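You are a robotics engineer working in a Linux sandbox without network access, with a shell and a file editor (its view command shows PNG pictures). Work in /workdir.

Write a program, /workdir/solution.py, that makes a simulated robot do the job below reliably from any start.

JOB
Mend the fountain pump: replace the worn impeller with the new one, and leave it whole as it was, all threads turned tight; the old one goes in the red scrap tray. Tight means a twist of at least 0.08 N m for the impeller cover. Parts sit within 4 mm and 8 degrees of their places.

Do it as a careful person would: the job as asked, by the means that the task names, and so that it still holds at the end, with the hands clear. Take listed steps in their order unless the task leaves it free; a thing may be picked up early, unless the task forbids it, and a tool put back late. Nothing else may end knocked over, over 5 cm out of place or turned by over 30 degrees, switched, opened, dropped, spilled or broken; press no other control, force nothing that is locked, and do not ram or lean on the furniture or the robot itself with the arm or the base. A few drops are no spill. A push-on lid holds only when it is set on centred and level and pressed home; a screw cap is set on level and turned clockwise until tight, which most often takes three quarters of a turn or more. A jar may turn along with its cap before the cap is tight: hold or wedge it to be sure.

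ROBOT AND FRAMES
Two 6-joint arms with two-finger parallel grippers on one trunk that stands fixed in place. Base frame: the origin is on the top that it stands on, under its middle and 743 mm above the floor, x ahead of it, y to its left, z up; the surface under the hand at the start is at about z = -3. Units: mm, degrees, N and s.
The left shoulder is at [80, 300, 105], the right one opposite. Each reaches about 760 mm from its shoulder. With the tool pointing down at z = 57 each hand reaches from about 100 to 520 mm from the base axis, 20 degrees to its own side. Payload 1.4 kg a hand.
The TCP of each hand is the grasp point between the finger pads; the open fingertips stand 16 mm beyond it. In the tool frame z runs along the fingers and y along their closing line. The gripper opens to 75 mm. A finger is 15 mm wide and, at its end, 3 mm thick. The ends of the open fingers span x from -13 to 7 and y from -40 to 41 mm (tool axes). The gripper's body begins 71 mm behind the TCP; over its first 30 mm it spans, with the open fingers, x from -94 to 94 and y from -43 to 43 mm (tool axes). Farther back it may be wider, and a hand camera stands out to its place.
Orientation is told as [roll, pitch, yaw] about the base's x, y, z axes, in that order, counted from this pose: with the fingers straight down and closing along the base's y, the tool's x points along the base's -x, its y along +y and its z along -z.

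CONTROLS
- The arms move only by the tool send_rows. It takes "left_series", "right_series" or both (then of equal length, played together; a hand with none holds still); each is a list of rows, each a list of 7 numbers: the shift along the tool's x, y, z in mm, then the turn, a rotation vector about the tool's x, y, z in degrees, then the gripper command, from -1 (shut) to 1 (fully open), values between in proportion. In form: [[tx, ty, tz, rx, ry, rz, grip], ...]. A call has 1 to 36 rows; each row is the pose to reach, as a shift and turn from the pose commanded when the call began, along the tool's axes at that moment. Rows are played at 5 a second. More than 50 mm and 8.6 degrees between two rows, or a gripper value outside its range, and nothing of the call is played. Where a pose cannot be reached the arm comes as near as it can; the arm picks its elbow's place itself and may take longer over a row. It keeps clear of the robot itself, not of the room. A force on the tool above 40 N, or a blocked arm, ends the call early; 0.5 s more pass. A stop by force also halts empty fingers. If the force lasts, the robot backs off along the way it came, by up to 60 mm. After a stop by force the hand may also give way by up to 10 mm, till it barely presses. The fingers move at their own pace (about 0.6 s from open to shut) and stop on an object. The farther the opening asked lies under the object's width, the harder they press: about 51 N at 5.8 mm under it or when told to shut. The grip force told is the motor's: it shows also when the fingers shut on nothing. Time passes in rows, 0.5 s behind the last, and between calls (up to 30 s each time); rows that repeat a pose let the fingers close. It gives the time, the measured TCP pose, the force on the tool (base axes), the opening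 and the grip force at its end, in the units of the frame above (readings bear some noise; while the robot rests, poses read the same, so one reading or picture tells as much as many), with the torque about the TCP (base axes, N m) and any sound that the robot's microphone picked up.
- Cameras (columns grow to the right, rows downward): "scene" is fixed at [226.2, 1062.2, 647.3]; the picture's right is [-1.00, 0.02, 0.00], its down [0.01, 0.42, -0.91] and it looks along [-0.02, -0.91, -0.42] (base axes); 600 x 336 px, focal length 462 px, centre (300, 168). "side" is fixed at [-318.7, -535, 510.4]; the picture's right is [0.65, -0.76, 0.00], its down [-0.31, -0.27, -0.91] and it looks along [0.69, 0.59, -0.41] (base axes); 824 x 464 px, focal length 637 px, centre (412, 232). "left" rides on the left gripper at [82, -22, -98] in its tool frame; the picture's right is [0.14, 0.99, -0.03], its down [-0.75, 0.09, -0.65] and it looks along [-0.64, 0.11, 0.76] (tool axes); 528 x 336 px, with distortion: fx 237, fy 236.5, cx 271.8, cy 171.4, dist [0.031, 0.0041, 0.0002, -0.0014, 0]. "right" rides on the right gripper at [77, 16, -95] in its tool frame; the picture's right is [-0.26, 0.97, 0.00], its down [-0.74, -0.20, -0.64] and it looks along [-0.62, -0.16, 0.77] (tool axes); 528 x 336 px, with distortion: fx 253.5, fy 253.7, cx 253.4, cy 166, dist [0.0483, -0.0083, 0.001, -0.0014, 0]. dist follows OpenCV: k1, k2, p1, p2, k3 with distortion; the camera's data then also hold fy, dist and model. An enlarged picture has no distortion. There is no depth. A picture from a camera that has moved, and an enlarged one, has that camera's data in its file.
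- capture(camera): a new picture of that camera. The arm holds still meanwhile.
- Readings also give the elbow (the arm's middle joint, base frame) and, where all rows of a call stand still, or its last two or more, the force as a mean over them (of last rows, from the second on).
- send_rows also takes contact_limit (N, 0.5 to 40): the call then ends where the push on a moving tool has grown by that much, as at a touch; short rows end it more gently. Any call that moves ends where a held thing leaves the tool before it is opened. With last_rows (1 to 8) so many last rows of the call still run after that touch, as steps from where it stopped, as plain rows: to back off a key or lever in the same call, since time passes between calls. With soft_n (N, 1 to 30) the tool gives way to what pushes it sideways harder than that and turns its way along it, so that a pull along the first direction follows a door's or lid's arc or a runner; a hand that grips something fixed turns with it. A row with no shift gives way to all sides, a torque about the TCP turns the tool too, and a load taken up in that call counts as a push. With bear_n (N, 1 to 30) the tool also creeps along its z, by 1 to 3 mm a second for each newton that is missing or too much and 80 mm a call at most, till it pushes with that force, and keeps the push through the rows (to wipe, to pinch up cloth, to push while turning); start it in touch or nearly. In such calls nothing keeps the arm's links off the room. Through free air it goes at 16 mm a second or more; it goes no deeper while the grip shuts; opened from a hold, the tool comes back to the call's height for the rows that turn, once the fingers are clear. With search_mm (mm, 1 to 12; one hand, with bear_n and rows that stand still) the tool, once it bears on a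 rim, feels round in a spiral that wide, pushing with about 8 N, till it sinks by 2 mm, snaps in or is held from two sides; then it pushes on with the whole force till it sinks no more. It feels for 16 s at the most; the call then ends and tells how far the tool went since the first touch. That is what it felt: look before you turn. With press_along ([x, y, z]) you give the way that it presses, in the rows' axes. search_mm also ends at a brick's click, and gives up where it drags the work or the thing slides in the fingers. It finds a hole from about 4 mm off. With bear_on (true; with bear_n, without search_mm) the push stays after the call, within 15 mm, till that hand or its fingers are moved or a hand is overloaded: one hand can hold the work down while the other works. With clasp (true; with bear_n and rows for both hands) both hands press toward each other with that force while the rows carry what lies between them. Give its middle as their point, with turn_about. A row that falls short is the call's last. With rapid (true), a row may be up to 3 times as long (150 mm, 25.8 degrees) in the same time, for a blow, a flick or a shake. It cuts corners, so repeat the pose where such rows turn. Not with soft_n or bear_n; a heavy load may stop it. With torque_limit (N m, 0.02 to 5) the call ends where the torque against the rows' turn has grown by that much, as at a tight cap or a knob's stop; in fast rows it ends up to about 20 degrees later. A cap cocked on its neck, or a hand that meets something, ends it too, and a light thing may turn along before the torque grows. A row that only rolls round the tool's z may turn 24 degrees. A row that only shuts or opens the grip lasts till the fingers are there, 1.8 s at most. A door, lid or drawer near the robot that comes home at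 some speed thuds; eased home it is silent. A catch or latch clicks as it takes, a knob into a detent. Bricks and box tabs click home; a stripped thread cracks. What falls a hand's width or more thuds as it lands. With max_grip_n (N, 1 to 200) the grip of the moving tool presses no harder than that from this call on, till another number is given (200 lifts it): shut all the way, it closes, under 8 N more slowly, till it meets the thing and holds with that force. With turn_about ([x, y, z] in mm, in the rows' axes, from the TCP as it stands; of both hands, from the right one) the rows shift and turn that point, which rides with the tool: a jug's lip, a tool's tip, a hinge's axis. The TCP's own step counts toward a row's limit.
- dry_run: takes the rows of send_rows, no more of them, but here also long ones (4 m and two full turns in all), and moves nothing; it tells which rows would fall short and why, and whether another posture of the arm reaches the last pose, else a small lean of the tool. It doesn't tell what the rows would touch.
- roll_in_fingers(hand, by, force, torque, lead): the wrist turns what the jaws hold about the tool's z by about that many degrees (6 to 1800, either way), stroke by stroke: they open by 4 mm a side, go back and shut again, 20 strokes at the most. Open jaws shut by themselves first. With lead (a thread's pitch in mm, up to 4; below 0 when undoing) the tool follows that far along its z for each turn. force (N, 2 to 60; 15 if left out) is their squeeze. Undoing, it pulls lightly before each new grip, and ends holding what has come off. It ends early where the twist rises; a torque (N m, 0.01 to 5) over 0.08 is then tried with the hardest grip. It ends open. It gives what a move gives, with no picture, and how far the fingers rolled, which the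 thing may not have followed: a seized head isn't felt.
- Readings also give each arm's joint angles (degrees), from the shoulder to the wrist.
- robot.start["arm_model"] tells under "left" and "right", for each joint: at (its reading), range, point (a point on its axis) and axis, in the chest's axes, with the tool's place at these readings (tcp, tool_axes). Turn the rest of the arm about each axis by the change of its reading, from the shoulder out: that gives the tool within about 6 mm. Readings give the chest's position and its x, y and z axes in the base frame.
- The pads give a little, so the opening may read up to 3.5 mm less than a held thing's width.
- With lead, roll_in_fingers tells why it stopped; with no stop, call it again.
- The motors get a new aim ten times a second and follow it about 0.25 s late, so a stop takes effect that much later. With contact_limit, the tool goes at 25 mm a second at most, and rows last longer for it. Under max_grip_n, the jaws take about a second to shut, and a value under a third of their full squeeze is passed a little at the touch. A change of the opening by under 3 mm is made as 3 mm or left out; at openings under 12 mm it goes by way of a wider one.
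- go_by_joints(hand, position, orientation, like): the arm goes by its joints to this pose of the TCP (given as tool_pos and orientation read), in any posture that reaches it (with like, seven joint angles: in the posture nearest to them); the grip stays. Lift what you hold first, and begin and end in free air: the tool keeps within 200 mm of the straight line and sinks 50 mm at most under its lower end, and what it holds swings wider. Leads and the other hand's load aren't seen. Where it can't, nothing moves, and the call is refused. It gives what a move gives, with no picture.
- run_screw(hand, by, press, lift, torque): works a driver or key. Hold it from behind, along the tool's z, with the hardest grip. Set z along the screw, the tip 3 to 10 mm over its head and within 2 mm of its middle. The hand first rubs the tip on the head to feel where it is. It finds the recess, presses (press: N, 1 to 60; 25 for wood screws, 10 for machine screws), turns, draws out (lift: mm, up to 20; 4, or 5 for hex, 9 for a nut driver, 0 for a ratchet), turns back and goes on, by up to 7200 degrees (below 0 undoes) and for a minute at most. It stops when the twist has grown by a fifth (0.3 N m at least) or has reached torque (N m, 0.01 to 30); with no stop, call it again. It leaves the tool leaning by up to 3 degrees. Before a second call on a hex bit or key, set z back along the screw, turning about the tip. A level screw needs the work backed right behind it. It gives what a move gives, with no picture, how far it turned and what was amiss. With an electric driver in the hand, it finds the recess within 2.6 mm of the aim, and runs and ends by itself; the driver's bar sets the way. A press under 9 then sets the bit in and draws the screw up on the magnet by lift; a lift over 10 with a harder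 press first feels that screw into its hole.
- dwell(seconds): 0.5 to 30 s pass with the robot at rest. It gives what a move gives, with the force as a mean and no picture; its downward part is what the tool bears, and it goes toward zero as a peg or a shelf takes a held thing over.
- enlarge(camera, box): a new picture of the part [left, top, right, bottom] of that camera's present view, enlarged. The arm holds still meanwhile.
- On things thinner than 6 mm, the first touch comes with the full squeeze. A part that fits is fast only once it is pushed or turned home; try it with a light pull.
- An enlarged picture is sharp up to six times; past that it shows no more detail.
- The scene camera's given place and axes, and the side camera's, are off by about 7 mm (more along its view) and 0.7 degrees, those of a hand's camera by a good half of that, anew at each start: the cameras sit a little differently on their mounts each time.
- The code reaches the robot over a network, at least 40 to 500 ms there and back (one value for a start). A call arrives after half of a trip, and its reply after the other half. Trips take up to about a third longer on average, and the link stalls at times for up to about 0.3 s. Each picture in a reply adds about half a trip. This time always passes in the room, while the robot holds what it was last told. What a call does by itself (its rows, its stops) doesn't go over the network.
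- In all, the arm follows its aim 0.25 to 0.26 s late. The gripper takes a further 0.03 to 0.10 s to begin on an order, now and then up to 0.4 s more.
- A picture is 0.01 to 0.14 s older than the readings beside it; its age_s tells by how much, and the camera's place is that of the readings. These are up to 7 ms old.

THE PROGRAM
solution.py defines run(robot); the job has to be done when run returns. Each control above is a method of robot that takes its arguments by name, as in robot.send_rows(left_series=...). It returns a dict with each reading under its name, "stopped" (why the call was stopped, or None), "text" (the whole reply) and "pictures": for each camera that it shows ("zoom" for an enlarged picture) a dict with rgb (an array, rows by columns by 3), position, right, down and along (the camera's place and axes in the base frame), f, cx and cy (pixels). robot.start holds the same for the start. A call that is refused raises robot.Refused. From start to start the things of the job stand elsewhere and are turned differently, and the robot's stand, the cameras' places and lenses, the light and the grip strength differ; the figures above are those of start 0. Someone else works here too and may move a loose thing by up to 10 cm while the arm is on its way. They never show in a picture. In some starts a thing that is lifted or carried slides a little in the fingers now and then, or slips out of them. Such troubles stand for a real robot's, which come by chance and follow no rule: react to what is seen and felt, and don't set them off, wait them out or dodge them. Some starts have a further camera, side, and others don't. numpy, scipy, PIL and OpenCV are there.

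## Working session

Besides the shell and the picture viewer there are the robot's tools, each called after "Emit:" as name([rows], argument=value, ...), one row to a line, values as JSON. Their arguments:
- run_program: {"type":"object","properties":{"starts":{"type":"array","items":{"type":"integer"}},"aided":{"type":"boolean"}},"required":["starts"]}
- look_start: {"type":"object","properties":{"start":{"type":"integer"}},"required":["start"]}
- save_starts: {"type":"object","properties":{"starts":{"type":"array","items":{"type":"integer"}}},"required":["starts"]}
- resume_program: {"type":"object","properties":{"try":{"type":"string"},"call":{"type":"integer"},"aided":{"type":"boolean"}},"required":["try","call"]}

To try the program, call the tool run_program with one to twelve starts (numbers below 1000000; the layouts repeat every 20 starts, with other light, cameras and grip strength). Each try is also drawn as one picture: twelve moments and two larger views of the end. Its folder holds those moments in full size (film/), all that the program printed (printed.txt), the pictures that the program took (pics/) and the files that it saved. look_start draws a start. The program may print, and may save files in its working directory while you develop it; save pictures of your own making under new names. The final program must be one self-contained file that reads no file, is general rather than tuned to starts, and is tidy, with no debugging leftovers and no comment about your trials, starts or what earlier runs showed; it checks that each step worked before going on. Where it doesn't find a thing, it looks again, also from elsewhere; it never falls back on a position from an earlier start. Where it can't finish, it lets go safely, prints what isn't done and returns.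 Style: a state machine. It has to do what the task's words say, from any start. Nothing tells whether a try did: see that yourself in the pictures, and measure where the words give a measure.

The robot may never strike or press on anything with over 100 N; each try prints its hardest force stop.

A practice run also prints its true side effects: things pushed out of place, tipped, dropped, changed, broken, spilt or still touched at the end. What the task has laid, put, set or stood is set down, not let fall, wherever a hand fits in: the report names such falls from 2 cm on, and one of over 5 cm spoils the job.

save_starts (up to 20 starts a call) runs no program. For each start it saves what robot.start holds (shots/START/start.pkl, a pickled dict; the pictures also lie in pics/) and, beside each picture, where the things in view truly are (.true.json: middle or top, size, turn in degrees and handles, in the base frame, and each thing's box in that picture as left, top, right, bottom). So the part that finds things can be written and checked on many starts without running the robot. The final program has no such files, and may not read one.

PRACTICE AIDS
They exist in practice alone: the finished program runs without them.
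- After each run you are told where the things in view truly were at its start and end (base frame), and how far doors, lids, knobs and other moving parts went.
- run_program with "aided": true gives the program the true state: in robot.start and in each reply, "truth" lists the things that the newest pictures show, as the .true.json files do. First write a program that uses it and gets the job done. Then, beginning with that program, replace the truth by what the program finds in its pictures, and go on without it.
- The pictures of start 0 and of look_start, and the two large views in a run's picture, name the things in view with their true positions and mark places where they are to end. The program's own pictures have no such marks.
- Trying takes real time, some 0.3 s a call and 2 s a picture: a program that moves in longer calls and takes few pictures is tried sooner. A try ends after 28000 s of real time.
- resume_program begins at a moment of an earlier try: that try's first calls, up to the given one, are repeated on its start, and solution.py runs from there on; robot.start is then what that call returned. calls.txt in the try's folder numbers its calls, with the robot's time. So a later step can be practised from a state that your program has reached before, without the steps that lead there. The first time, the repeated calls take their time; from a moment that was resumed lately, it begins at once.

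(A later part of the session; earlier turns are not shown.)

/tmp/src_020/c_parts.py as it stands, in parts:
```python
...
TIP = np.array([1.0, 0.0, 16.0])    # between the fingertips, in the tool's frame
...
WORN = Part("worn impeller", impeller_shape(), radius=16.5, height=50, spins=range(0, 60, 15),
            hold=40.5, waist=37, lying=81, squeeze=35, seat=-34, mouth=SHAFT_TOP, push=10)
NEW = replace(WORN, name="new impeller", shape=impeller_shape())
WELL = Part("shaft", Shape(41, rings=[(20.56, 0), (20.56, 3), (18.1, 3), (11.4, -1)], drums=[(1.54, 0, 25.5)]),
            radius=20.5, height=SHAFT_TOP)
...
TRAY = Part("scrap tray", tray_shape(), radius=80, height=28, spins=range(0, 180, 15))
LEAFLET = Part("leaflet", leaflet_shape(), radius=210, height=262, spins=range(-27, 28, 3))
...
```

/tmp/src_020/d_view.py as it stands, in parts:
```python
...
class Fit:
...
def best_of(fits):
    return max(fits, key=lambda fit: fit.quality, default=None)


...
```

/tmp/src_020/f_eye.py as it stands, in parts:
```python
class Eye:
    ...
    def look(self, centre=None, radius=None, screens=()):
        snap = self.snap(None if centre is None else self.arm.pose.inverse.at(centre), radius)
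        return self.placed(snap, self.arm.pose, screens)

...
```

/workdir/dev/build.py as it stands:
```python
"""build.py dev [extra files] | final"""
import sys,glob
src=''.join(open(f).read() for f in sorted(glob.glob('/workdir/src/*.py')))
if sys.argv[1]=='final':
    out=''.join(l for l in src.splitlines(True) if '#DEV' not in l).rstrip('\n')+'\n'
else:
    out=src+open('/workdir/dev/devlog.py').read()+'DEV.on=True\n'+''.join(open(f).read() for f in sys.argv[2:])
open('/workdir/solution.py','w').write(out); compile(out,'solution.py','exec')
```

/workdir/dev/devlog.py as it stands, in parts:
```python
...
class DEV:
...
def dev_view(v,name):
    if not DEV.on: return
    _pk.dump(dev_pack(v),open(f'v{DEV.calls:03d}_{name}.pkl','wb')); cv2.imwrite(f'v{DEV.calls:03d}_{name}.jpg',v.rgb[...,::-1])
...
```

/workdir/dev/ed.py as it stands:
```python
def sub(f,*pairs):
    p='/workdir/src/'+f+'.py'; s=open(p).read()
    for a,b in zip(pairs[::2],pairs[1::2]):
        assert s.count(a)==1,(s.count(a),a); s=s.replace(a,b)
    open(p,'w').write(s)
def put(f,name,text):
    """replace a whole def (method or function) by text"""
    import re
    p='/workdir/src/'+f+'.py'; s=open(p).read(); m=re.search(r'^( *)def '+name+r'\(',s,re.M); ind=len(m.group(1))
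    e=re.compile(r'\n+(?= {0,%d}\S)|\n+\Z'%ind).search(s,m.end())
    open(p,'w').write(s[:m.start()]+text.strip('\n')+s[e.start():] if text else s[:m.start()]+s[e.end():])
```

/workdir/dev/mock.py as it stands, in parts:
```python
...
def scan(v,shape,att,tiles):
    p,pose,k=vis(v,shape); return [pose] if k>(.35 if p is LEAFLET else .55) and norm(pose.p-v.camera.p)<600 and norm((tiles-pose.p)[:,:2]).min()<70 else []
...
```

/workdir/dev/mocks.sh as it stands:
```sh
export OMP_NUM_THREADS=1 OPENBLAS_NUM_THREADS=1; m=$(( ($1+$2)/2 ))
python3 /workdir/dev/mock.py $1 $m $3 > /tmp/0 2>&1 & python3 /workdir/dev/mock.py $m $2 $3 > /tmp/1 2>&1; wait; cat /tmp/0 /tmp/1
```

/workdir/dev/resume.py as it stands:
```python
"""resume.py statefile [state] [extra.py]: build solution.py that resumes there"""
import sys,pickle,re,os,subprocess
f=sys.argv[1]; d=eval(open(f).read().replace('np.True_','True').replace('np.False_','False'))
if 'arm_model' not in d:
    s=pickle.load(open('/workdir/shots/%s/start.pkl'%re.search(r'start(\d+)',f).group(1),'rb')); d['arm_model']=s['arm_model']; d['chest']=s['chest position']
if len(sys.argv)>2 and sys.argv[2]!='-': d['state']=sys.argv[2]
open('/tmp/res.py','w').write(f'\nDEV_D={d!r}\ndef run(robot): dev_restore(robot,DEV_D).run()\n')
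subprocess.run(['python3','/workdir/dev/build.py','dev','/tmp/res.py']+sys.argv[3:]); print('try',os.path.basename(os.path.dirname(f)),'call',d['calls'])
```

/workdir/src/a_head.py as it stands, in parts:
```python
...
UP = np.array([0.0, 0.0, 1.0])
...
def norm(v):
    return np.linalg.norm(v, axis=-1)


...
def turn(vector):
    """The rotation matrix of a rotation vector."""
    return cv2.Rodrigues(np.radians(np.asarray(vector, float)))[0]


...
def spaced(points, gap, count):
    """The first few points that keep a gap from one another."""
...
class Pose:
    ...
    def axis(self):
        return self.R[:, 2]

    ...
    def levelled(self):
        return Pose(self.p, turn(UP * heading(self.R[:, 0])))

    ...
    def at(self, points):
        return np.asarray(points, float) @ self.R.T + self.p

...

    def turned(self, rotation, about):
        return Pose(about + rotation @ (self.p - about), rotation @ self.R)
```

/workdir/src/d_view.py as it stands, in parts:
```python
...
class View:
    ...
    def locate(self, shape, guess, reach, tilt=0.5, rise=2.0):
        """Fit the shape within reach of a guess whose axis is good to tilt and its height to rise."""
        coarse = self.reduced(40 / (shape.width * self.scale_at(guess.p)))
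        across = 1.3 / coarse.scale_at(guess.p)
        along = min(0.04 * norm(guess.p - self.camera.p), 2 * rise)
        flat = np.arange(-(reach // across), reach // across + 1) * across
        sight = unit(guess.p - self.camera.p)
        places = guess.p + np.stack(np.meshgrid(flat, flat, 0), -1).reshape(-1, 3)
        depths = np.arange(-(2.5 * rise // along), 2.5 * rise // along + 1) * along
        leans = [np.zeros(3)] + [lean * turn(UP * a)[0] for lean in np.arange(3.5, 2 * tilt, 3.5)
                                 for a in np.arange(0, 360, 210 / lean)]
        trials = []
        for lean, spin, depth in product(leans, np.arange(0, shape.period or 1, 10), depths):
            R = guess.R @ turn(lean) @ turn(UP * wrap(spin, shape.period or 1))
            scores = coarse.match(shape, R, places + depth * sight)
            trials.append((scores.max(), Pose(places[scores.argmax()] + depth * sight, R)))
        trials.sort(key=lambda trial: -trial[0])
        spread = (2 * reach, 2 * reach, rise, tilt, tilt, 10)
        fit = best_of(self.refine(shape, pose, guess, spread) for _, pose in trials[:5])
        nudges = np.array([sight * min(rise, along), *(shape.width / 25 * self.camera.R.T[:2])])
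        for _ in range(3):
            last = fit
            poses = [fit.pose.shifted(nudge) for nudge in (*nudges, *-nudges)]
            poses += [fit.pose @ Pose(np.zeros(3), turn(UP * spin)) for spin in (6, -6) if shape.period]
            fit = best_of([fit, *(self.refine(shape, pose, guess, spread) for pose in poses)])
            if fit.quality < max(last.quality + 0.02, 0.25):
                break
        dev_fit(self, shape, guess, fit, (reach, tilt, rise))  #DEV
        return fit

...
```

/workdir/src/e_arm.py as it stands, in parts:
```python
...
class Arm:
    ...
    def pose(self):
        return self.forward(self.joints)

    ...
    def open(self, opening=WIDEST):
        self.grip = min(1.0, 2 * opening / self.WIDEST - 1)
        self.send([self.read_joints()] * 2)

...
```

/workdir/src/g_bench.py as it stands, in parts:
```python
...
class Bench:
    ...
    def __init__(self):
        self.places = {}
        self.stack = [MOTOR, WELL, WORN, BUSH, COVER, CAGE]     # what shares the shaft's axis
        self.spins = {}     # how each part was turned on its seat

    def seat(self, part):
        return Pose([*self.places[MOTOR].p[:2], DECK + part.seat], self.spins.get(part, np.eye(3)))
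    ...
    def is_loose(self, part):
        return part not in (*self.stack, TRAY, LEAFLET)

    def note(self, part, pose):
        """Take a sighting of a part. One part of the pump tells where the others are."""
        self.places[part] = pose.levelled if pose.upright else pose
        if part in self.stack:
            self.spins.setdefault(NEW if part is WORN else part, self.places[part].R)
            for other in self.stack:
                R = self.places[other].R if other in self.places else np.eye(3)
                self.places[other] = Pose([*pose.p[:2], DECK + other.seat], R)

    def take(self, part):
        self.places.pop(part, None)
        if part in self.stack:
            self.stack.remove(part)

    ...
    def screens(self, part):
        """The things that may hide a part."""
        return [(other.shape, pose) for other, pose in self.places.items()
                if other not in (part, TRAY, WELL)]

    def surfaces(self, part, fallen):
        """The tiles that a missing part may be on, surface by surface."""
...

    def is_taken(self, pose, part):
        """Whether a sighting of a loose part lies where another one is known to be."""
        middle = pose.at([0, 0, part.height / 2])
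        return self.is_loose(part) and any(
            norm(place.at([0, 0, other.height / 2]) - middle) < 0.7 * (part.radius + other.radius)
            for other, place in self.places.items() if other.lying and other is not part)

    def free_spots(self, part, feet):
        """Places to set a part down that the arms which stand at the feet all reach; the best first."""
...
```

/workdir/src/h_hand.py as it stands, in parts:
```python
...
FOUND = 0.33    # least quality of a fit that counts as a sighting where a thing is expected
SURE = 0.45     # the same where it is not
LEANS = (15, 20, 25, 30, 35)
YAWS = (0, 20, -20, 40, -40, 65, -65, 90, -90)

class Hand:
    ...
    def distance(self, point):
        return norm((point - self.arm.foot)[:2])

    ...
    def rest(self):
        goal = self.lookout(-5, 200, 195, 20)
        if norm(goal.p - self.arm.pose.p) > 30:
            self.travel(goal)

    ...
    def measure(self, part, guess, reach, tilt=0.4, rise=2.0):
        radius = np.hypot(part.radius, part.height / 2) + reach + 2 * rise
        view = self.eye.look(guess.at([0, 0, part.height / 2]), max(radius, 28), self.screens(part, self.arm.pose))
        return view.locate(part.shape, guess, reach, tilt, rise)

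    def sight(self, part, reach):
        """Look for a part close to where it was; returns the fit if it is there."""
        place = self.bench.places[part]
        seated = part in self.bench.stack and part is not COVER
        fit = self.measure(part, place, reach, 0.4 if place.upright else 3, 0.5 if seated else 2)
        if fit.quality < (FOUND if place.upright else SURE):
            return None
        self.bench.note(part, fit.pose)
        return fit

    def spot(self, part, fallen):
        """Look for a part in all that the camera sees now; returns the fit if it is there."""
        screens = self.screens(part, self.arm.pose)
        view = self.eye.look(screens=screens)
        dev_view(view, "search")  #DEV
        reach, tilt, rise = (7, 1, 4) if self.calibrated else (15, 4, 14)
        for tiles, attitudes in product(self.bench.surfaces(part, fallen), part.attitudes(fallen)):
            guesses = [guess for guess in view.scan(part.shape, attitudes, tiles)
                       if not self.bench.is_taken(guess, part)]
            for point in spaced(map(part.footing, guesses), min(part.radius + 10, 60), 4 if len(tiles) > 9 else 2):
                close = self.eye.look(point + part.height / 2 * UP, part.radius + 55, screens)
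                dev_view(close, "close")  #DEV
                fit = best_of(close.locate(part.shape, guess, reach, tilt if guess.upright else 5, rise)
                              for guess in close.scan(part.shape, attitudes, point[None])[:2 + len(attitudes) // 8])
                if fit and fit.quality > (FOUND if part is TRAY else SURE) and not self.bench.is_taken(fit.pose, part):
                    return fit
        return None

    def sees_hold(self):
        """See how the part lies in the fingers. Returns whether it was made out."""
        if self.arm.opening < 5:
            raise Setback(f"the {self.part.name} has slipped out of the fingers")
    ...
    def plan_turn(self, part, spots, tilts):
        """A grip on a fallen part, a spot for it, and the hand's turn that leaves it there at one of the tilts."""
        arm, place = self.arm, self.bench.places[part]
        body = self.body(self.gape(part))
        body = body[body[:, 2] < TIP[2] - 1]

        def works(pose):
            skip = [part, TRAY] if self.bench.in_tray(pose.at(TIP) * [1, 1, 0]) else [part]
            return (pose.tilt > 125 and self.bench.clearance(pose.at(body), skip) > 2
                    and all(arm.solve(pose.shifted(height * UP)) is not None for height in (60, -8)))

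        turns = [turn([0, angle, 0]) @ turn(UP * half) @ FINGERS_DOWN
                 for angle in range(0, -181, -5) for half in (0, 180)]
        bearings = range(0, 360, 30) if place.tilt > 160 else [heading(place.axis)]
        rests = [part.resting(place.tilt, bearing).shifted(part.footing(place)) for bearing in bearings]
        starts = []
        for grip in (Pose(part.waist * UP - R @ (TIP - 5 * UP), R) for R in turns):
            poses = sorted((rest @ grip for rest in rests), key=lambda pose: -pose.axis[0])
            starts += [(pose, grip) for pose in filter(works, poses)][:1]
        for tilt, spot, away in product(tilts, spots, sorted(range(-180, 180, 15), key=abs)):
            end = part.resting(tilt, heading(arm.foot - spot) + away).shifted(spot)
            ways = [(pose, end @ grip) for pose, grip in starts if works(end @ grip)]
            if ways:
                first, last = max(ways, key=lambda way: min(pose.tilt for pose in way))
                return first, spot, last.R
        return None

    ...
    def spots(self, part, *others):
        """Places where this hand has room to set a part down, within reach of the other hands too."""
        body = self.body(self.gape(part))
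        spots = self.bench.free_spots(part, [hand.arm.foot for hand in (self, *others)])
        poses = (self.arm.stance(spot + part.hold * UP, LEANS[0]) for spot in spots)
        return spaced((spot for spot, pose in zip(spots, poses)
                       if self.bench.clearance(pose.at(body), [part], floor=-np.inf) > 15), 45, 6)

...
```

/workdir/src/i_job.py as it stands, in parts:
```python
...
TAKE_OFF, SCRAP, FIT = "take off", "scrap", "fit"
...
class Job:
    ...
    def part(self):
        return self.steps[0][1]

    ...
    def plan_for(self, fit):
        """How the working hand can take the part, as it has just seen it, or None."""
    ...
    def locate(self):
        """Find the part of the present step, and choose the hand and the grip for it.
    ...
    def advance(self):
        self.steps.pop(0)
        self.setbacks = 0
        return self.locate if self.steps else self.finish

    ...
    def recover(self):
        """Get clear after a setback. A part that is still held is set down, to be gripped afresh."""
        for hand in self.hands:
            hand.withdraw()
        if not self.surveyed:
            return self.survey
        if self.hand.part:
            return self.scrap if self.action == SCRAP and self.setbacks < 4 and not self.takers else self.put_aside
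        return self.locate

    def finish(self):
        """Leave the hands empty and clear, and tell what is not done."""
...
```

```bash
cd /workdir && ls runs/025_start62/v*search.jpg | tr '\n' ' ' | sed 's/runs.025_start62.//g'; echo; ls runs/025_start63/v*search.jpg | tr '\n' ' ' | sed 's/runs.025_start63.//g'; echo;  ls runs/025_start68/v*search.jpg | tr '\n' ' '| sed 's/runs.025_start68.//g'; cat dev/m.py; cat dev/lib.py; grep -n "DROP" runs/025_start63/log.txt
```

```text
v006_search.jpg v044_search.jpg v047_search.jpg v054_search.jpg v058_search.jpg v225_search.jpg v241_search.jpg v256_search.jpg v271_search.jpg v289_search.jpg v304_search.jpg v319_search.jpg v336_search.jpg v351_search.jpg v372_search.jpg v387_search.jpg v402_search.jpg v419_search.jpg v434_search.jpg v449_search.jpg v466_search.jpg v481_search.jpg v496_search.jpg v515_search.jpg v530_search.jpg v545_search.jpg v562_search.jpg v577_search.jpg v592_search.jpg v609_search.jpg v624_search.jpg v639_search.jpg v656_search.jpg v671_search.jpg v686_search.jpg v703_search.jpg 
v006_search.jpg v048_search.jpg v052_search.jpg v055_search.jpg v195_search.jpg v211_search.jpg v226_search.jpg v241_search.jpg v267_search.jpg v282_search.jpg v297_search.jpg v314_search.jpg v329_search.jpg v344_search.jpg v361_search.jpg v376_search.jpg v391_search.jpg v408_search.jpg v429_search.jpg v444_search.jpg v459_search.jpg v476_search.jpg v517_search.jpg 
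v006_search.jpg v010_search.jpg v052_search.jpg v055_search.jpg v062_search.jpg v066_search.jpg v189_search.jpg v245_search.jpg import sys; sys.path.insert(0,'/workdir/dev')
from plot import *
n=int(sys.argv[1]); w=min(528,1600//n); ims=[]
for f in sys.argv[2:]:
    i=cv2.imread(f); i=cv2.resize(i,(w,int(w*i.shape[0]/i.shape[1])),interpolation=cv2.INTER_AREA)
    cv2.putText(i,'/'.join(f.split('/')[-2:])[4:-4],(4,i.shape[0]-5),0,.4,(255,255,0),1,cv2.LINE_AA); ims.append(i)
grid(ims,n)
import pickle,sys,glob,time; sys.path.insert(0,'/workdir/dev')
for f in sorted(glob.glob('/workdir/src/*.py'))+['/workdir/dev/devlog.py']: exec(compile(open(f).read(),f,'exec'))
from plot import plot,grid
def ld(f):
    v=dev_unpack(pickle.load(open(f,'rb'))); v.name=f; return v
242:  183 DROP shaft bush [269.04  81.16 115.99]
```

```bash
cd /workdir && python3 dev/m.py 3 runs/025_start62/v225_search.jpg runs/025_start62/v241_search.jpg runs/025_start63/v195_search.jpg runs/025_start63/v211_search.jpg runs/025_start68/v245_search.jpg runs/025_start61/f178_72_cover.jpg; grep -v '^~' runs/025_start60/log.txt | awk '/DROP/{n++} n>=2' | grep -v 'q 0.[012]' | cut -c1-150 | awk 'NR<16 || /STATE (pick|grip|lift)|shut|down/'; grep -v '^~' runs/025_start60/log.txt | grep -B8 "bush is no longer" | cut -c1-150
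```

```text
  580 DROP strainer cage [312.58 237.29 141.63]
  581    TEXT ['heard: thud']
  583 TROUBLE Setback('the held thing left the tool') put_on:1678 find:1541 face:1074 travel:1034 dropping:1837
  583 STATE recover strainer cage t 1032.8 cpu 167
  586 STATE locate strainer cage t 1035.9 cpu 167
  602    fit f602_198_cage q 0.49 at [307.27 201.62  26.7 ] d [ 0.71 -0.95 -2.3 ] tilt [-11.07 -56.21]
  602    fit f602_199_cage q 0.48 at [307.24 201.62  26.73] d [11.03 -2.31 -2.27] tilt [-11.04 -56.22]
  604    fit f604_203_cage q 0.56 at [306.43 201.29  27.22] d [-0.84 -0.33  0.53] tilt [-11.04 -56.22]
  604 STATE pick_up_fallen strainer cage t 1056.3 cpu 176
  607    fit f607_204_cage q 0.57 at [306.57 200.4   25.49] d [ 0.14 -0.9  -1.73] tilt [-11.43 -56.13]
  609    fit f609_205_cage q 0.62 at [306.17 199.01  25.5 ] d [-0.39 -1.38  0.01] tilt [-11.44 -56.14]
  614   shut on strainer cage 56.3 hand moved [-0.2   0.    0.01]
  617    fit f617_206_cage q 0.57 at [304.63 199.92  54.26] d [ 0.97  0.24 -0.32] tilt [-11.49 -56.13]
  619    fit f619_207_cage q 0.53 at [337.62 346.45  59.38] d [0.13 0.08 0.06] tilt [-56.58  -9.  ]
  624   down [-1.23 -0.9  -4.98]
  1004 STATE pick_up_fallen strainer cage t 1581.2 cpu 354
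  1014   shut on strainer cage 56.7 hand moved [0.  0.1 0. ]
  1025   down [ 1.31 -2.1  -7.44]
  1032 STATE grip strainer cage t 1631.1 cpu 355
  1039   shut on strainer cage 57.1 hand moved [ 0. -0. -0.]
  1039 STATE lift strainer cage t 1641.7 cpu 356
  370 STATE check_seated new impeller t 720.6 cpu 153
  374    fit f374_146_new q 0.7 at [238.94  27.98  31.86] d [ 0.16 -0.82 -0.14] tilt [-0.6   0.89]
  374   seated new impeller 0.7 [ 0.16 -0.82 -0.14] 1.07
  374 STATE advance new impeller t 725.6 cpu 154
  374 STATE locate shaft bush t 725.6 cpu 154
  376    fit f376_147_bush q 0.86 at [340.42 241.06  -4.3 ] d [ 0.24 -0.05 -0.16] tilt [ 0.1  -0.35]
  376 STATE grip shaft bush t 730.9 cpu 154
  379    fit f379_148_bush q 0.0 at [340.42 241.06  -4.3 ] d [0. 0. 0.] tilt [0. 0.]
  379 TROUBLE Setback('the shaft bush is no longer where it was') grip:1637 seize:1218
```

View /workdir/pics/m.png

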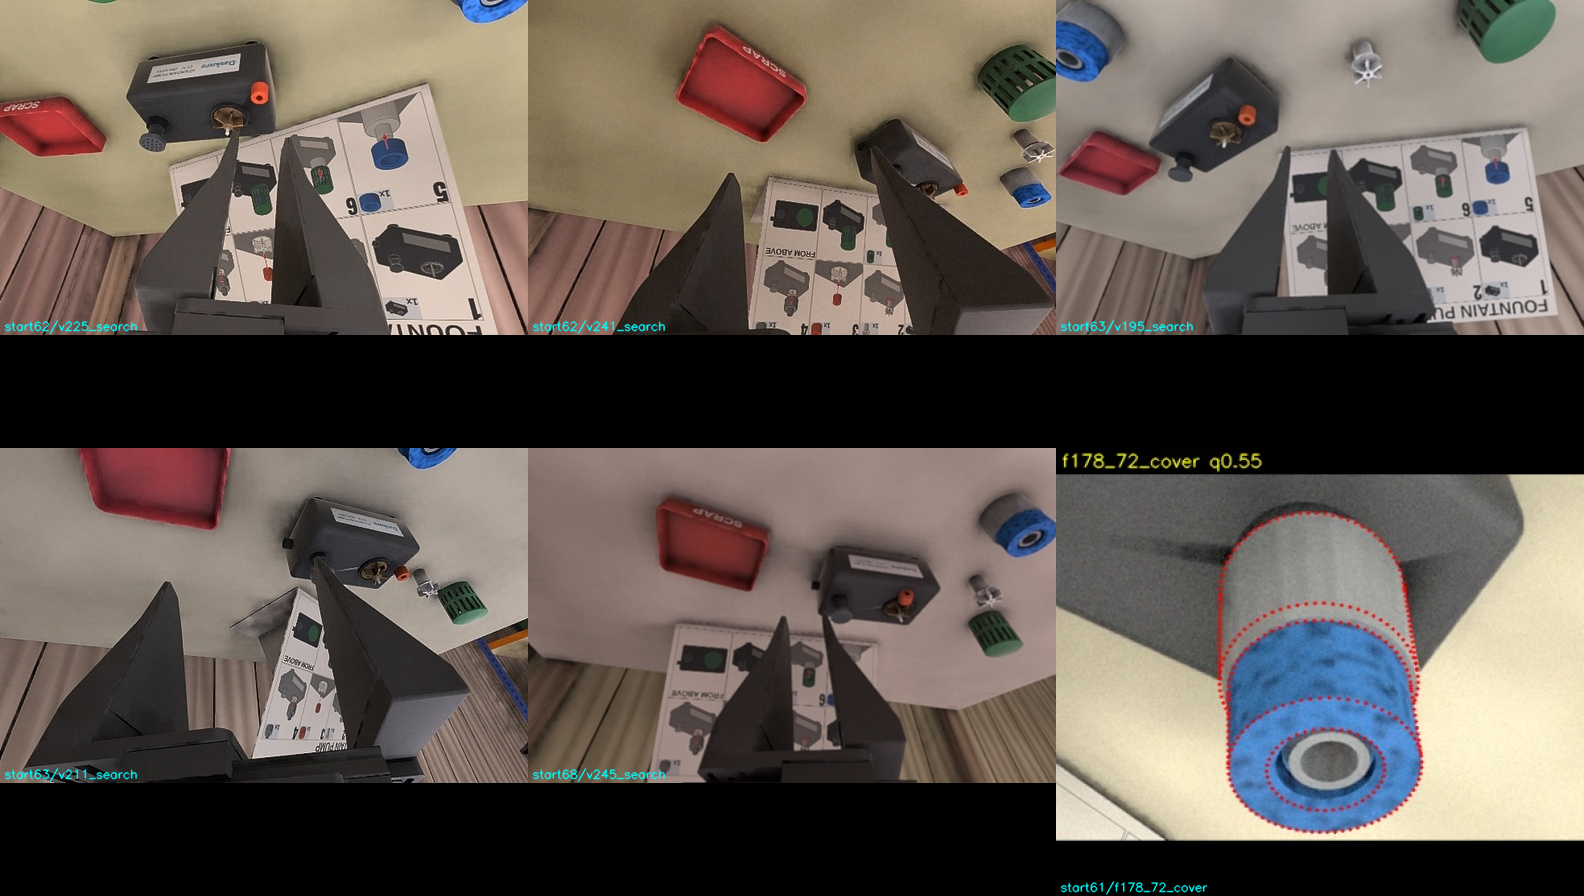

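```bash
cd /workdir && grep -v '^~' runs/025_start60/log.txt | awk '$1>=624 && $1<=700' | grep -v 'q 0.[01]' | cut -c1-130 | head -30; grep -v '^~' runs/025_start60/log.txt | awk '$1>=995 && $1<=1034' | grep -v 'q 0.[012]' | cut -c1-130; ls runs/025_start60/v6[2-6]*.jpg runs/025_start60/f379* | tr '\n' ' '
```

```text
  624   down [-1.23 -0.9  -4.98]
  630    fit f630_209_cage q 0.42 at [275.05 321.92  24.03] d [ 3.47  2.55 -4.97] tilt [56.47  9.7 ]
  630    fit f630_210_cage q 0.47 at [340.85 333.24  24.53] d [ 4.12 -4.41 -4.47] tilt [-56.47  -9.71]
  630    fit f630_211_cage q 0.28 at [278.18 323.38  72.51] d [-7.8   0.92  3.51] tilt [9.76 2.89]
  630    fit f630_212_cage q 0.38 at [272.73 321.33  27.49] d [ 4.94 -8.39 -1.51] tilt [56.49  9.45]
  630    fit f630_213_cage q 0.47 at [340.87 333.21  24.52] d [ 2.76  8.34 -4.48] tilt [-56.47  -9.65]
  630 STATE retry strainer cage t 1101.0 cpu 180
  630 STATE locate strainer cage t 1101.0 cpu 180
  632    fit f632_214_cage q 0.44 at [341.6  332.62  25.15] d [ 0.74 -0.6   0.63] tilt [-56.5   -9.48]
  647    fit f647_226_cage q 0.2 at [310.03 323.64  -1.6 ] d [ 3.91  1.62 -1.6 ] tilt [ 0.59 -0.78]
  648    fit f648_227_cage q 0.5 at [284.36 321.98  23.69] d [ 3.55  7.13 -5.31] tilt [56.51  9.42]
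  648    fit f648_228_cage q 0.56 at [350.54 333.09  24.67] d [ 6.5   0.34 -4.33] tilt [-56.51  -9.39]
  648    fit f648_229_cage q 0.22 at [301.28 321.26  67.47] d [-4.12 -1.13 -1.53] tilt [-3.34  4.36]
  648    fit f648_230_cage q 0.5 at [284.39 322.    23.66] d [ 4.95 -6.01 -5.34] tilt [56.51  9.42]
  650    fit f650_232_cage q 0.43 at [341.56 333.28  25.25] d [-8.99  0.19  0.58] tilt [-56.47  -9.68]
  666    fit f666_245_cage q 0.49 at [283.98 321.65  23.92] d [ 3.43  4.1  -5.08] tilt [56.49  9.54]
  666    fit f666_246_cage q 0.56 at [350.05 332.86  24.78] d [ 3.42  0.2  -4.22] tilt [-56.49  -9.51]
  666    fit f666_247_cage q 0.5 at [284.06 321.68  23.81] d [ 4.88 -6.21 -5.19] tilt [56.49  9.55]
  666    fit f666_249_cage q 0.25 at [311.96 322.32  68.43] d [ 6.76  0.02 -0.57] tilt [-9.87  3.96]
  668    fit f668_250_cage q 0.44 at [346.8  334.4   22.01] d [-3.25  1.54 -2.77] tilt [-56.44  -9.65]
  683    fit f683_262_cage q 0.2 at [309.48 322.83  -1.15] d [ 3.38  1.04 -1.15] tilt [-0.01 -0.51]
  684    fit f684_263_cage q 0.5 at [284.14 321.86  23.48] d [ 5.05  7.53 -5.52] tilt [56.5   9.49]
  684    fit f684_264_cage q 0.56 at [350.15 332.97  24.55] d [ 7.84  0.74 -4.45] tilt [-56.5   -9.43]
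  684    fit f684_265_cage q 0.49 at [284.21 321.92  23.37] d [ 3.68 -8.39 -5.63] tilt [56.5   9.47]
  684    fit f684_267_cage q 0.23 at [307.66 321.7   70.41] d [ 3.99 -0.18  1.41] tilt [-5.52  4.41]
  684 TROUBLE Setback('the strainer cage cannot be made out') locate:1615 find:1546
  684 STATE recover strainer cage t 1167.0 cpu 204
  686 STATE locate strainer cage t 1173.8 cpu 204
  688    fit f688_268_cage q 0.44 at [341.61 333.15  25.4 ] d [-8.54  0.17  0.85] tilt [-56.49  -9.57]
  1002    fit f1002_569_cage q 0.5 at [284.16 321.62  23.63] d [ 3.32  6.75 -5.37] tilt [56.51  9.43]
  1002    fit f1002_570_cage q 0.56 at [350.11 332.66  24.67] d [ 8.86 -0.1  -4.33] tilt [-56.5   -9.45]
  1002    fit f1002_571_cage q 0.51 at [284.19 321.64  23.61] d [ 4.71 -6.39 -5.39] tilt [56.51  9.42]
  1004    fit f1004_574_cage q 0.45 at [341.6  333.55  25.33] d [-8.51  0.9   0.66] tilt [-56.46  -9.73]
  1004 STATE pick_up_fallen strainer cage t 1581.2 cpu 354
  1007    fit f1007_575_cage q 0.61 at [342.27 333.07  26.52] d [ 0.67 -0.48  1.2 ] tilt [-56.39 -10.13]
  1009    fit f1009_576_cage q 0.88 at [342.27 331.45  26.19] d [-0.   -1.63 -0.33] tilt [-56.45  -9.79]
  1014   shut on strainer cage 56.7 hand moved [0.  0.1 0. ]
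  1017    fit f1017_577_cage q 0.89 at [340.98 330.58  55.16] d [ 0.14 -0.87 -0.12] tilt [-56.44  -9.86]
  1019    fit f1019_578_cage q 0.92 at [298.96 180.98  30.53] d [ 0.07  0.34 -0.13] tilt [-0.14 -2.51]
  1025   down [ 1.31 -2.1  -7.44]
  1030    fit f1030_579_cage q 0.95 at [302.1  177.55  -5.36] d [-0.54 -0.09 -5.36] tilt [-0.03 -0.13]
  1030 STATE retry strainer cage t 1623.9 cpu 355
  1030 STATE locate strainer cage t 1623.9 cpu 355
  1032    fit f1032_580_cage q 0.53 at [304.83 178.45  -3.07] d [2.73 0.9  2.29] tilt [ 0.18 -0.69]
  1032 STATE grip strainer cage t 1631.1 cpu 355
runs/025_start60/f379_148_bush.jpg runs/025_start60/f379_148_bush.pkl runs/025_start60/v628_search.jpg runs/025_start60/v629_close.jpg runs/025_start60/v630_close.jpg runs/025_start60/v646_search.jpg runs/025_start60/v647_close.jpg runs/025_start60/v648_close.jpg runs/025_start60/v664_search.jpg runs/025_start60/v665_close.jpg runs/025_start60/v666_close.jpg 
```

```bash
cd /workdir && r=runs/025_start60; python3 dev/m.py 4 $r/f604_203* $r/f632_214*g $r/f648_228*g $r/f648_227*g $r/f1007_575*g $r/f1009_576*g $r/f379_148*g $r/f376_147*g 2>&1 | tail -1;  python3 dev/m.py 4 $r/f604_203*g $r/f632_214*g $r/f648_228*g $r/f648_227*g $r/f1007_575*g $r/f1009_576*g $r/f379_148*g $r/f376_147*g
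```

```text
AttributeError: 'NoneType' object has no attribute 'shape'
```

View /workdir/pics/m.png

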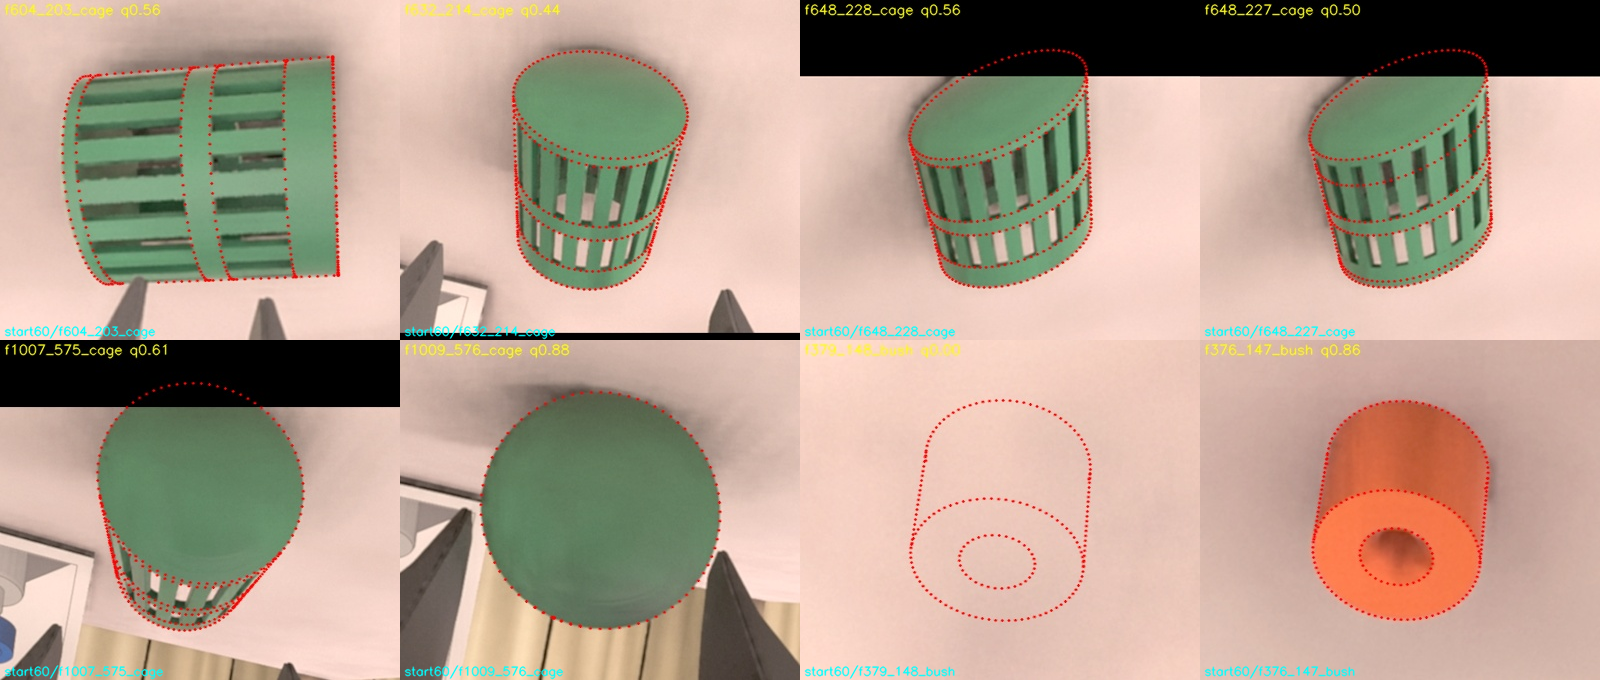

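```bash
cd /workdir && cp -r src /tmp/src_025 && cat dev/ed.py && PYTHONPATH=dev python3 - <<'E'
from ed import *
sub('g_bench','''        self.spins = {}     # how each part was turned on its seat
''','''        self.spins = {}     # how each part was turned on its seat
        self.failures = []  # where the part in question was thought to be when a step failed
''',
'''        self.places[part] = pose.levelled if pose.upright else pose
        if part in self.stack:
            self.spins.setdefault(NEW if part is WORN else part, self.places[part].R)
''','''        self.places[part] = pose.levelled if pose.tilt < 3.5 else pose
        if part in self.stack:
            self.spins.setdefault(NEW if part is WORN else part, pose.levelled.R)
''',
'''                if other not in (part, TRAY, WELL)]''','''                if other not in (part, WELL) and (other, part) != (TRAY, WORN)]''')
put('g_bench','is_taken','''    def rules_out(self, part, pose):
        """Whether a sighting of a loose part lies where another one is, or where it has been missed too often."""
        middle = pose.at([0, 0, part.height / 2])
        taken = any(norm(place.at([0, 0, other.height / 2]) - middle) < 0.7 * (part.radius + other.radius)
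                    for other, place in self.places.items() if other.lying and other is not part)
        missed = sum(norm(point - pose.p) < 25 for point in self.failures) > 3
        return self.is_loose(part) and (taken or missed)

    def distrust(self, part):
        """Count a failure against the place where a part is thought to be."""
        if part in self.places:
            self.failures.append(self.places[part].p)
            if self.rules_out(part, self.places[part]):
                self.take(part)
''')
sub('h_hand','''SURE = 0.45     # the same where it is not
''','''SURE = 0.45     # the same where it is not
PLAIN = 0.6     # the same to look no further
''',
'''        fit = self.measure(part, place, reach, 0.4 if place.upright else 3, 0.5 if seated else 2)
        if fit.quality < (FOUND if place.upright else SURE):
''','''        fit = self.measure(part, place, reach, 0.4 if place.tilt < 1 else 3, 0.5 if seated else 2)
        if fit.quality < FOUND:
''')
put('h_hand','spot','''    def spot(self, part, fallen):
        """Look for a part in all that the camera sees now; returns the best fit if it is there."""
        screens = self.screens(part, self.arm.pose)
        view = self.eye.look(screens=screens)
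        dev_view(view, "search")  #DEV
        reach, tilt, rise = (7, 1, 4) if self.calibrated else (15, 4, 14)
        found = []
        for attitudes, tiles in product(part.attitudes(fallen), self.bench.surfaces(part, fallen)):
            guesses = [guess for guess in view.scan(part.shape, attitudes, tiles)
                       if not self.bench.rules_out(part, guess)]
            for point in spaced(map(part.footing, guesses), min(part.radius + 10, 60), 4 if len(tiles) > 9 else 2):
                close = self.eye.look(point + part.height / 2 * UP, part.radius + 55, screens)
                dev_view(close, "close")  #DEV
                fits = [close.locate(part.shape, guess, reach, tilt if guess.upright else 5, rise)
                        for guess in close.scan(part.shape, attitudes, point[None])[:2 + len(attitudes) // 8]]
                found += [fit for fit in fits if fit.quality > (FOUND if part is TRAY else SURE)
                          and not self.bench.rules_out(part, fit.pose)]
                if found and (not self.bench.is_loose(part) or best_of(found).quality > PLAIN):
                    return best_of(found)
        return best_of(found)
''')
sub('i_job','''        self.steps.pop(0)
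        self.setbacks = 0
''','''        self.steps.pop(0)
        self.setbacks, self.bench.failures = 0, []
''','''            return self.scrap if self.action == SCRAP and self.setbacks < 4 and not self.takers else self.put_aside
        return self.locate
''','''            return self.scrap if self.action == SCRAP and self.setbacks < 4 and not self.takers else self.put_aside
        self.bench.distrust(self.part)
        return self.locate
''')
E
grep -n "is_taken" src/*.py dev/*.py
```

```text
def sub(f,*pairs):
    p='/workdir/src/'+f+'.py'; s=open(p).read()
    for a,b in zip(pairs[::2],pairs[1::2]):
        assert s.count(a)==1,(s.count(a),a); s=s.replace(a,b)
    open(p,'w').write(s)
def put(f,name,text):
    """replace a whole def (method or function) by text"""
    import re
    p='/workdir/src/'+f+'.py'; s=open(p).read(); m=re.search(r'^( *)def '+name+r'\(',s,re.M); ind=len(m.group(1))
    e=re.compile(r'\n+(?= {0,%d}\S)|\n+\Z'%ind).search(s,m.end())
    open(p,'w').write(s[:m.start()]+text.strip('\n')+s[e.start():] if text else s[:m.start()]+s[e.end():])
```

```bash
cd /workdir && PYTHONPATH=dev python3 - <<'E'
from ed import *
sub('g_bench','''        missed = sum(norm(point - pose.p) < 25 for point in self.failures) > 3
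        return self.is_loose(part) and (taken or missed)
''','''        return self.is_loose(part) and (taken or self.keeps_failing(pose))

    def keeps_failing(self, pose):
        return sum(norm(point - pose.p) < 25 for point in self.failures) > 3
''','''            if self.rules_out(part, self.places[part]):''','''            if self.is_loose(part) and self.keeps_failing(self.places[part]):''')
E
sh dev/mocks.sh 0 20 drop 2>&1 | tail -n 25 | cut -c1-200; ls runs/025_start6[1238]/state_*recover* | awk -F/ '{if(!s[$2]++ || 0)print}' ; python3 dev/resume.py runs/025_start62/state_216_recover.txt
```

```text
0 ok 438 1895 13s 12 grip leaf 55 put_aside y 418  spin -0 -0 0 -0 [] 0 
1 ok 455 2031 14s 15 grip leaf 15 grip y 457  spin -0 -0 0 -0 [] 0 
2 FAIL 651 3135 27s 15 survey leaf 55 unscrew y 419  spin -8 20 64 -30 ['eller [401. 176.  11.] 81 -94'] 0 locate: neither hand can get at the new impeller | locate: the new impeller is nowhere to be 
3 ok 548 2315 20s 8 pick_up_fallen leaf 55 pick_up_fallen y 431  spin 0 0 -0 169 [' cage [222. 163.   0.] 0 0', 'cover [157.  81.  60.] 180 123'] 2 
4 ok 555 2443 18s 2 pick_up_fallen leaf 86 put_aside y 453  spin -0 -0 0 -29 [' cage [146.  42.  29.] 90 26', ' cage [167.  34.  29.] 90 129'] 2 
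5 ok 553 2305 19s 8 pick_up_fallen leaf 59 pick_up_fallen y 430  spin -0 -0 108 -55 [' cage [171.  54.   0.] 0 0', 'cover [242. 306.  24.] 90 151'] 2 
6 ok 459 2129 15s 13 survey leaf 19 put_on y 491  spin -0 0 0 -0 [] 0 
7 ok 493 2148 18s 8 pick_up_fallen leaf 116 pick_up_fallen y 467  spin 0 -40 0 35 [' cage [269. 258.  29.] 90 56'] 1 
8 ok 459 2133 15s 15 survey leaf 82 locate y 502  spin -5 -0 0 0 [] 0 
9 ok 437 1948 17s 15 survey leaf 126 tighten y 548  spin -0 0 0 0 [] 0 
10 ok 440 1951 15s 1 grip leaf 95 grip y 479  spin -0 0 0 -0 [] 0 
11 ok 442 1871 13s 13 survey leaf 109 scrap y 402  spin -0 -0 0 0 [] 0 
12 ok 588 2707 28s 4 pick_up_fallen leaf 28 pick_up_fallen y 561  spin 0 -0 0 -0 [' bush [236. 412.   8.] 90 -152', ' bush [384. 108.   8.] 90 51'] 4 
13 FAIL 718 3650 31s 3 pick_up_fallen leaf 7 pick_up_fallen y 471  spin -4 -23 -144 27 ['cover [320. 350.  24.] 90 144', 'eller [ 147. -244.   11.] 81 -111'] 1 locate: neither hand can get at the worn
14 FAIL 722 4035 33s 14 survey leaf 102 unscrew y 502  spin -0 -0 -147 30 ['cover [255.  21.  24.] 90 133'] 0 locate: neither hand can get at the impeller cover | locate: the impeller cover is nowhere
15 ok 459 2054 14s 13 survey leaf 141 grip y 419  spin -0 -0 0 -0 [] 0 
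16 ok 467 2101 14s 15 put_aside leaf 52 put_aside y 474  spin 0 -0 0 0 [] 0 
17 FAIL 692 3815 37s 12 grip leaf 41 put_aside y 431  spin 5 -26 44 59 ['eller [182.  33.  11.] 81 -110'] 0 locate: neither hand can get at the new impeller | locate: the new impeller is nowhere to be
18 ok 433 1876 17s 14 survey leaf 127 tighten y 455  spin -0 0 0 -0 [] 0 
19 ok 453 2043 14s 14 survey leaf 17 put_aside y 459  spin -0 -0 0 -0 [] 0 
runs/025_start61/state_173_recover.txt
runs/025_start62/state_077_recover.txt
runs/025_start63/state_186_recover.txt
runs/025_start68/state_175_recover.txt
try 025_start62 call 216
```

Emit:
resume_program(try="025_start62", call=216)

```text
start 62: the program ran to its end; ended at 1053 s after 413 calls; force stops 0; side effects: none; picture: runs/026_start62/film.png
truly, at the start (base frame, mm): new impeller middle [231.0, 218.0, 22.0], turned -69.0 degrees; foam ring middle [337.0, 92.0, 111.0], turned -105.0 degrees; impeller cover middle [337.0, 92.0, 91.0], turned -105.0 degrees; strainer cage middle [337.0, 92.0, 97.0], turned -105.0 degrees; red scrap tray top [301.0, -212.0, 1.0], turned -106.0 degrees; scrap tray middle [301.0, -212.0, 11.0], turned -106.0 degrees; pump leaflet middle [548.0, 91.0, 129.0], turned -86.0 degrees; pump motor middle [328.0, 58.0, 45.0], turned -105.0 degrees
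truly, at the end (base frame, mm): new impeller middle [337.0, 92.0, 54.0], turned -157.0 degrees; foam ring middle [337.0, 93.0, 111.0], turned -119.0 degrees; impeller cover middle [337.0, 92.0, 91.0], turned -114.0 degrees; strainer cage middle [337.0, 92.0, 97.0], turned -110.0 degrees; worn impeller middle [294.0, -216.0, 26.0], turned 169.0 degrees; red scrap tray top [301.0, -212.0, 1.0], turned -106.0 degrees; scrap tray middle [301.0, -212.0, 11.0], turned -106.0 degrees; pump motor middle [328.0, 58.0, 45.0], turned -105.0 degrees; pump leaflet middle [548.0, 91.0, 129.0], turned -86.0 degrees
The pump is mended.
```

```bash
cd /workdir && cat dev/t_turn.py | head -40; cat dev/mocks.sh
```

```text
from lib import *
import json,collections
rng=np.random.default_rng(int(sys.argv[1])); C=collections.Counter(); t0=time.time()
for it in range(int(sys.argv[2])):
    n=rng.integers(20)
    class R: start=pickle.load(open(f'/workdir/shots/{n}/start.pkl','rb'))
    j=Job(R); B=j.bench; T={t['name']:t for f in glob.glob(f'/workdir/shots/{n}/pics/*.true.json') for t in json.load(open(f))['things']}
    P=lambda k,z:Pose([*T[k]['centre'][:2],z],turn(UP*T[k]['yaw'])); p=[CAGE,COVER,BUSH,WORN,NEW][it%5]
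    B.stack=B.stack[:B.stack.index(WORN if p is NEW else p)]; B.note(MOTOR,P('strainer cage',DECK)); B.note(TRAY,P('scrap tray',0)); leaf=P('pump leaflet',0)
    if p is not NEW: B.note(NEW,P('new impeller',0))
    for o in (CAGE,COVER,BUSH):
        if o is not p and o not in B.stack: B.note(o,Pose(next(s for h in j.nearest(B.places[MOTOR].p) for s in B.free_spots(h.arm.foot))))
    while 1:
        x=p.resting(180 if rng.random()<.15 and p is not BUSH else p.lying,rng.uniform(0,360)).shifted(B.places[MOTOR].p*[1,1,0]+turn(UP*rng.uniform(0,360))[0]*rng.uniform(0,190)); m=x.at([0,0,p.height/2])
        room=min(norm(x.at([0,0,z*p.height])[:2]-c)-r for c,r,_ in B.obstacles() for z in(.2,.8))-p.radius
        if room>0 and leaf.inverse.at(m)[1]<-96-p.radius: break
    B.note(p,x); res='none'
    for h in j.nearest(x.p):
        pl=h.plan_turn(p,[B.places[TRAY].at(4*UP)],[x.tilt]) if p is WORN else h.plan_turn(p,B.free_spots(h.arm.foot),(0,10,18,p.lying,p.lying+15,p.lying+30))
        if pl: res=round(Pose(x.p,pl[2]@pl[0].R.T@x.R).tilt); break
    C[p.name[-9:],round(x.tilt),res]+=1
    if res=='none': print(n,p.name,m.round(),round(x.tilt),round(heading(x.axis)),'room',round(room))
print(sorted(C.items(),key=str),time.time()-t0)
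export OMP_NUM_THREADS=1 OPENBLAS_NUM_THREADS=1; m=$(( ($1+$2)/2 ))
python3 /workdir/dev/mock.py $1 $m $3 > /tmp/0 2>&1 & python3 /workdir/dev/mock.py $m $2 $3 > /tmp/1 2>&1; wait; cat /tmp/0 /tmp/1
```

```bash
cd /workdir && grep -n "LEAFLET" dev/mock.py | head -5 && python3 - <<'E'
s=open('dev/t_turn.py').read()
s=s.replace("for s in B.free_spots(h.arm.foot))","for s in h.spots(o))")
s=s.replace("    if p is not NEW: B.note","    B.note(LEAFLET,leaf@Pose([0,-96,0],turn(UP*90)))\n    if p is not NEW: B.note")
a=s.index("        pl=h.plan_turn"); b=s.index("\n",a)
s=s[:a]+"        j.hand=h; j.steps=[(FIT,p)]\n        for j.takers in ([],j.hands)[:1+(p is WORN)]:\n            pl=j.plan_for(Fit(x,1,None))\n            if pl: break"+s[b:]
s=s.replace("C[p.name[-9:],round(x.tilt),res]+=1","C[p.name[-9:],res if res=='none' else res<20]+=1").replace("'room',round(room))","'room',round(room),'feet',[round(h.distance(m)) for h in j.hands])")
open('dev/t_turn.py','w').write(s)
E
cd dev; export OMP_NUM_THREADS=1 OPENBLAS_NUM_THREADS=1; python3 t_turn.py 1 50 > /tmp/a & python3 t_turn.py 2 50 > /tmp/b; wait; tail -qn1 /tmp/a /tmp/b; cat /tmp/a /tmp/b | grep -c room
cd ..;  PYTHONPATH=dev python3 - <<'E'
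from ed import *
sub('h_hand','''        starts = []
        for grip in (Pose(part.waist * UP - R @ (TIP - 5 * UP), R) for R in turns):
            poses = sorted((rest @ grip for rest in rests), key=lambda pose: -pose.axis[0])
            starts += [(pose, grip) for pose in filter(works, poses)][:1]
''','''        starts = []
        for roll in (0, 14, -14, 28, -28):
            for grip in (Pose(part.waist * UP - R @ (TIP - 5 * UP), R) for R in turns):
                poses = sorted((rest.spun(roll) @ grip for rest in rests), key=lambda pose: -pose.axis[0])
                starts += [(pose, grip) for pose in filter(works, poses)][:1]
            if starts:
                break
''')
sub('a_head','''    def turned(self, rotation, about):''','''    def spun(self, angle):
        return Pose(self.p, self.R @ turn(UP * angle))

    def turned(self, rotation, about):''')
sub('d_view','fit.pose @ Pose(np.zeros(3), turn(UP * spin))','fit.pose.spun(spin)')
E
cd dev; python3 t_turn.py 1 50 > /tmp/a & python3 t_turn.py 2 50 > /tmp/b; wait; cat /tmp/a /tmp/b
```

```text
11:        s.w={p:P('strainer cage',DECK+p.seat) for p in(MOTOR,WELL,WORN,BUSH,COVER,CAGE)}; s.w[NEW]=P('new impeller',0); s.w[TRAY]=P('scrap tray',0); s.leaf=P('pump leaflet',0); s.w[LEAFLET]=s.leaf@Pose([0,-97,2],turn(UP*90))
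46:                B=Bench(); B.places={p:x for p,x in s.w.items() if (norm((x.p-T.at(TIP))[:2])>25 or p is MOTOR) and p is not LEAFLET}
75:    p,pose,k=vis(v,shape); return [pose] if k>(.35 if p is LEAFLET else .55) and norm(pose.p-v.camera.p)<600 and norm((tiles-pose.p)[:,:2]).min()<70 else []
[((' impeller', 'none'), 3), ((' impeller', False), 9), ((' impeller', True), 8), (('haft bush', 'none'), 3), (('haft bush', False), 4), (('haft bush', True), 3), (('iner cage', 'none'), 1), (('iner cage', False), 4), (('iner cage', True), 5), (('ler cover', 'none'), 3), (('ler cover', False), 5), (('ler cover', True), 2)] 47.24550151824951
[((' impeller', 'none'), 6), ((' impeller', False), 10), ((' impeller', True), 4), (('haft bush', 'none'), 4), (('haft bush', False), 3), (('haft bush', True), 3), (('iner cage', 'none'), 1), (('iner cage', False), 7), (('iner cage', True), 2), (('ler cover', 'none'), 1), (('ler cover', False), 7), (('ler cover', True), 2)] 52.735167264938354
22
9 strainer cage [213. 104.  29.] 90 -62 room 0 feet [248, 432]
15 shaft bush [359.  97.   8.] 90 94 room 34 feet [361, 497]
5 impeller cover [391. 222.  25.] 90 -29 room 0 feet [340, 618]
3 shaft bush [400. 102.   8.] 90 -145 room 26 feet [393, 527]
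19 new impeller [346. -92.  25.] 180 132 room 42 feet [484, 353]
4 worn impeller [201.  62.  15.] 81 63 room 4 feet [277, 389]
1 worn impeller [ 218. -207.   15.] 81 7 room 13 feet [532, 184]
13 shaft bush [343. -11.   8.] 90 -46 room 3 feet [420, 405]
[((' impeller', 'none'), 3), ((' impeller', False), 9), ((' impeller', True), 8), (('haft bush', 'none'), 3), (('haft bush', False), 4), (('haft bush', True), 3), (('iner cage', 'none'), 1), (('iner cage', False), 4), (('iner cage', True), 5), (('ler cover', 'none'), 1), (('ler cover', False), 7), (('ler cover', True), 2)] 52.652642250061035
17 shaft bush [190.   1.   8.] 90 67 room 6 feet [326, 328]
9 impeller cover [376.  99.  25.] 90 -109 room 2 feet [374, 509]
18 shaft bush [338. 256.   8.] 90 -30 room 8 feet [281, 622]
7 new impeller [354.   1.  15.] 81 -116 room 2 feet [419, 420]
9 shaft bush [459. 191.   8.] 90 -70 room 9 feet [414, 633]
6 worn impeller [346.  30.  15.] 81 -140 room 9 feet [393, 437]
16 worn impeller [ 98. -19.  15.] 81 -25 room 11 feet [321, 284]
12 new impeller [349. 269.  25.] 180 16 room 19 feet [291, 638]
[((' impeller', 'none'), 4), ((' impeller', False), 10), ((' impeller', True), 6), (('haft bush', 'none'), 3), (('haft bush', False), 4), (('haft bush', True), 3), (('iner cage', False), 8), (('iner cage', True), 2), (('ler cover', 'none'), 1), (('ler cover', False), 7), (('ler cover', True), 2)] 62.72580599784851
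```

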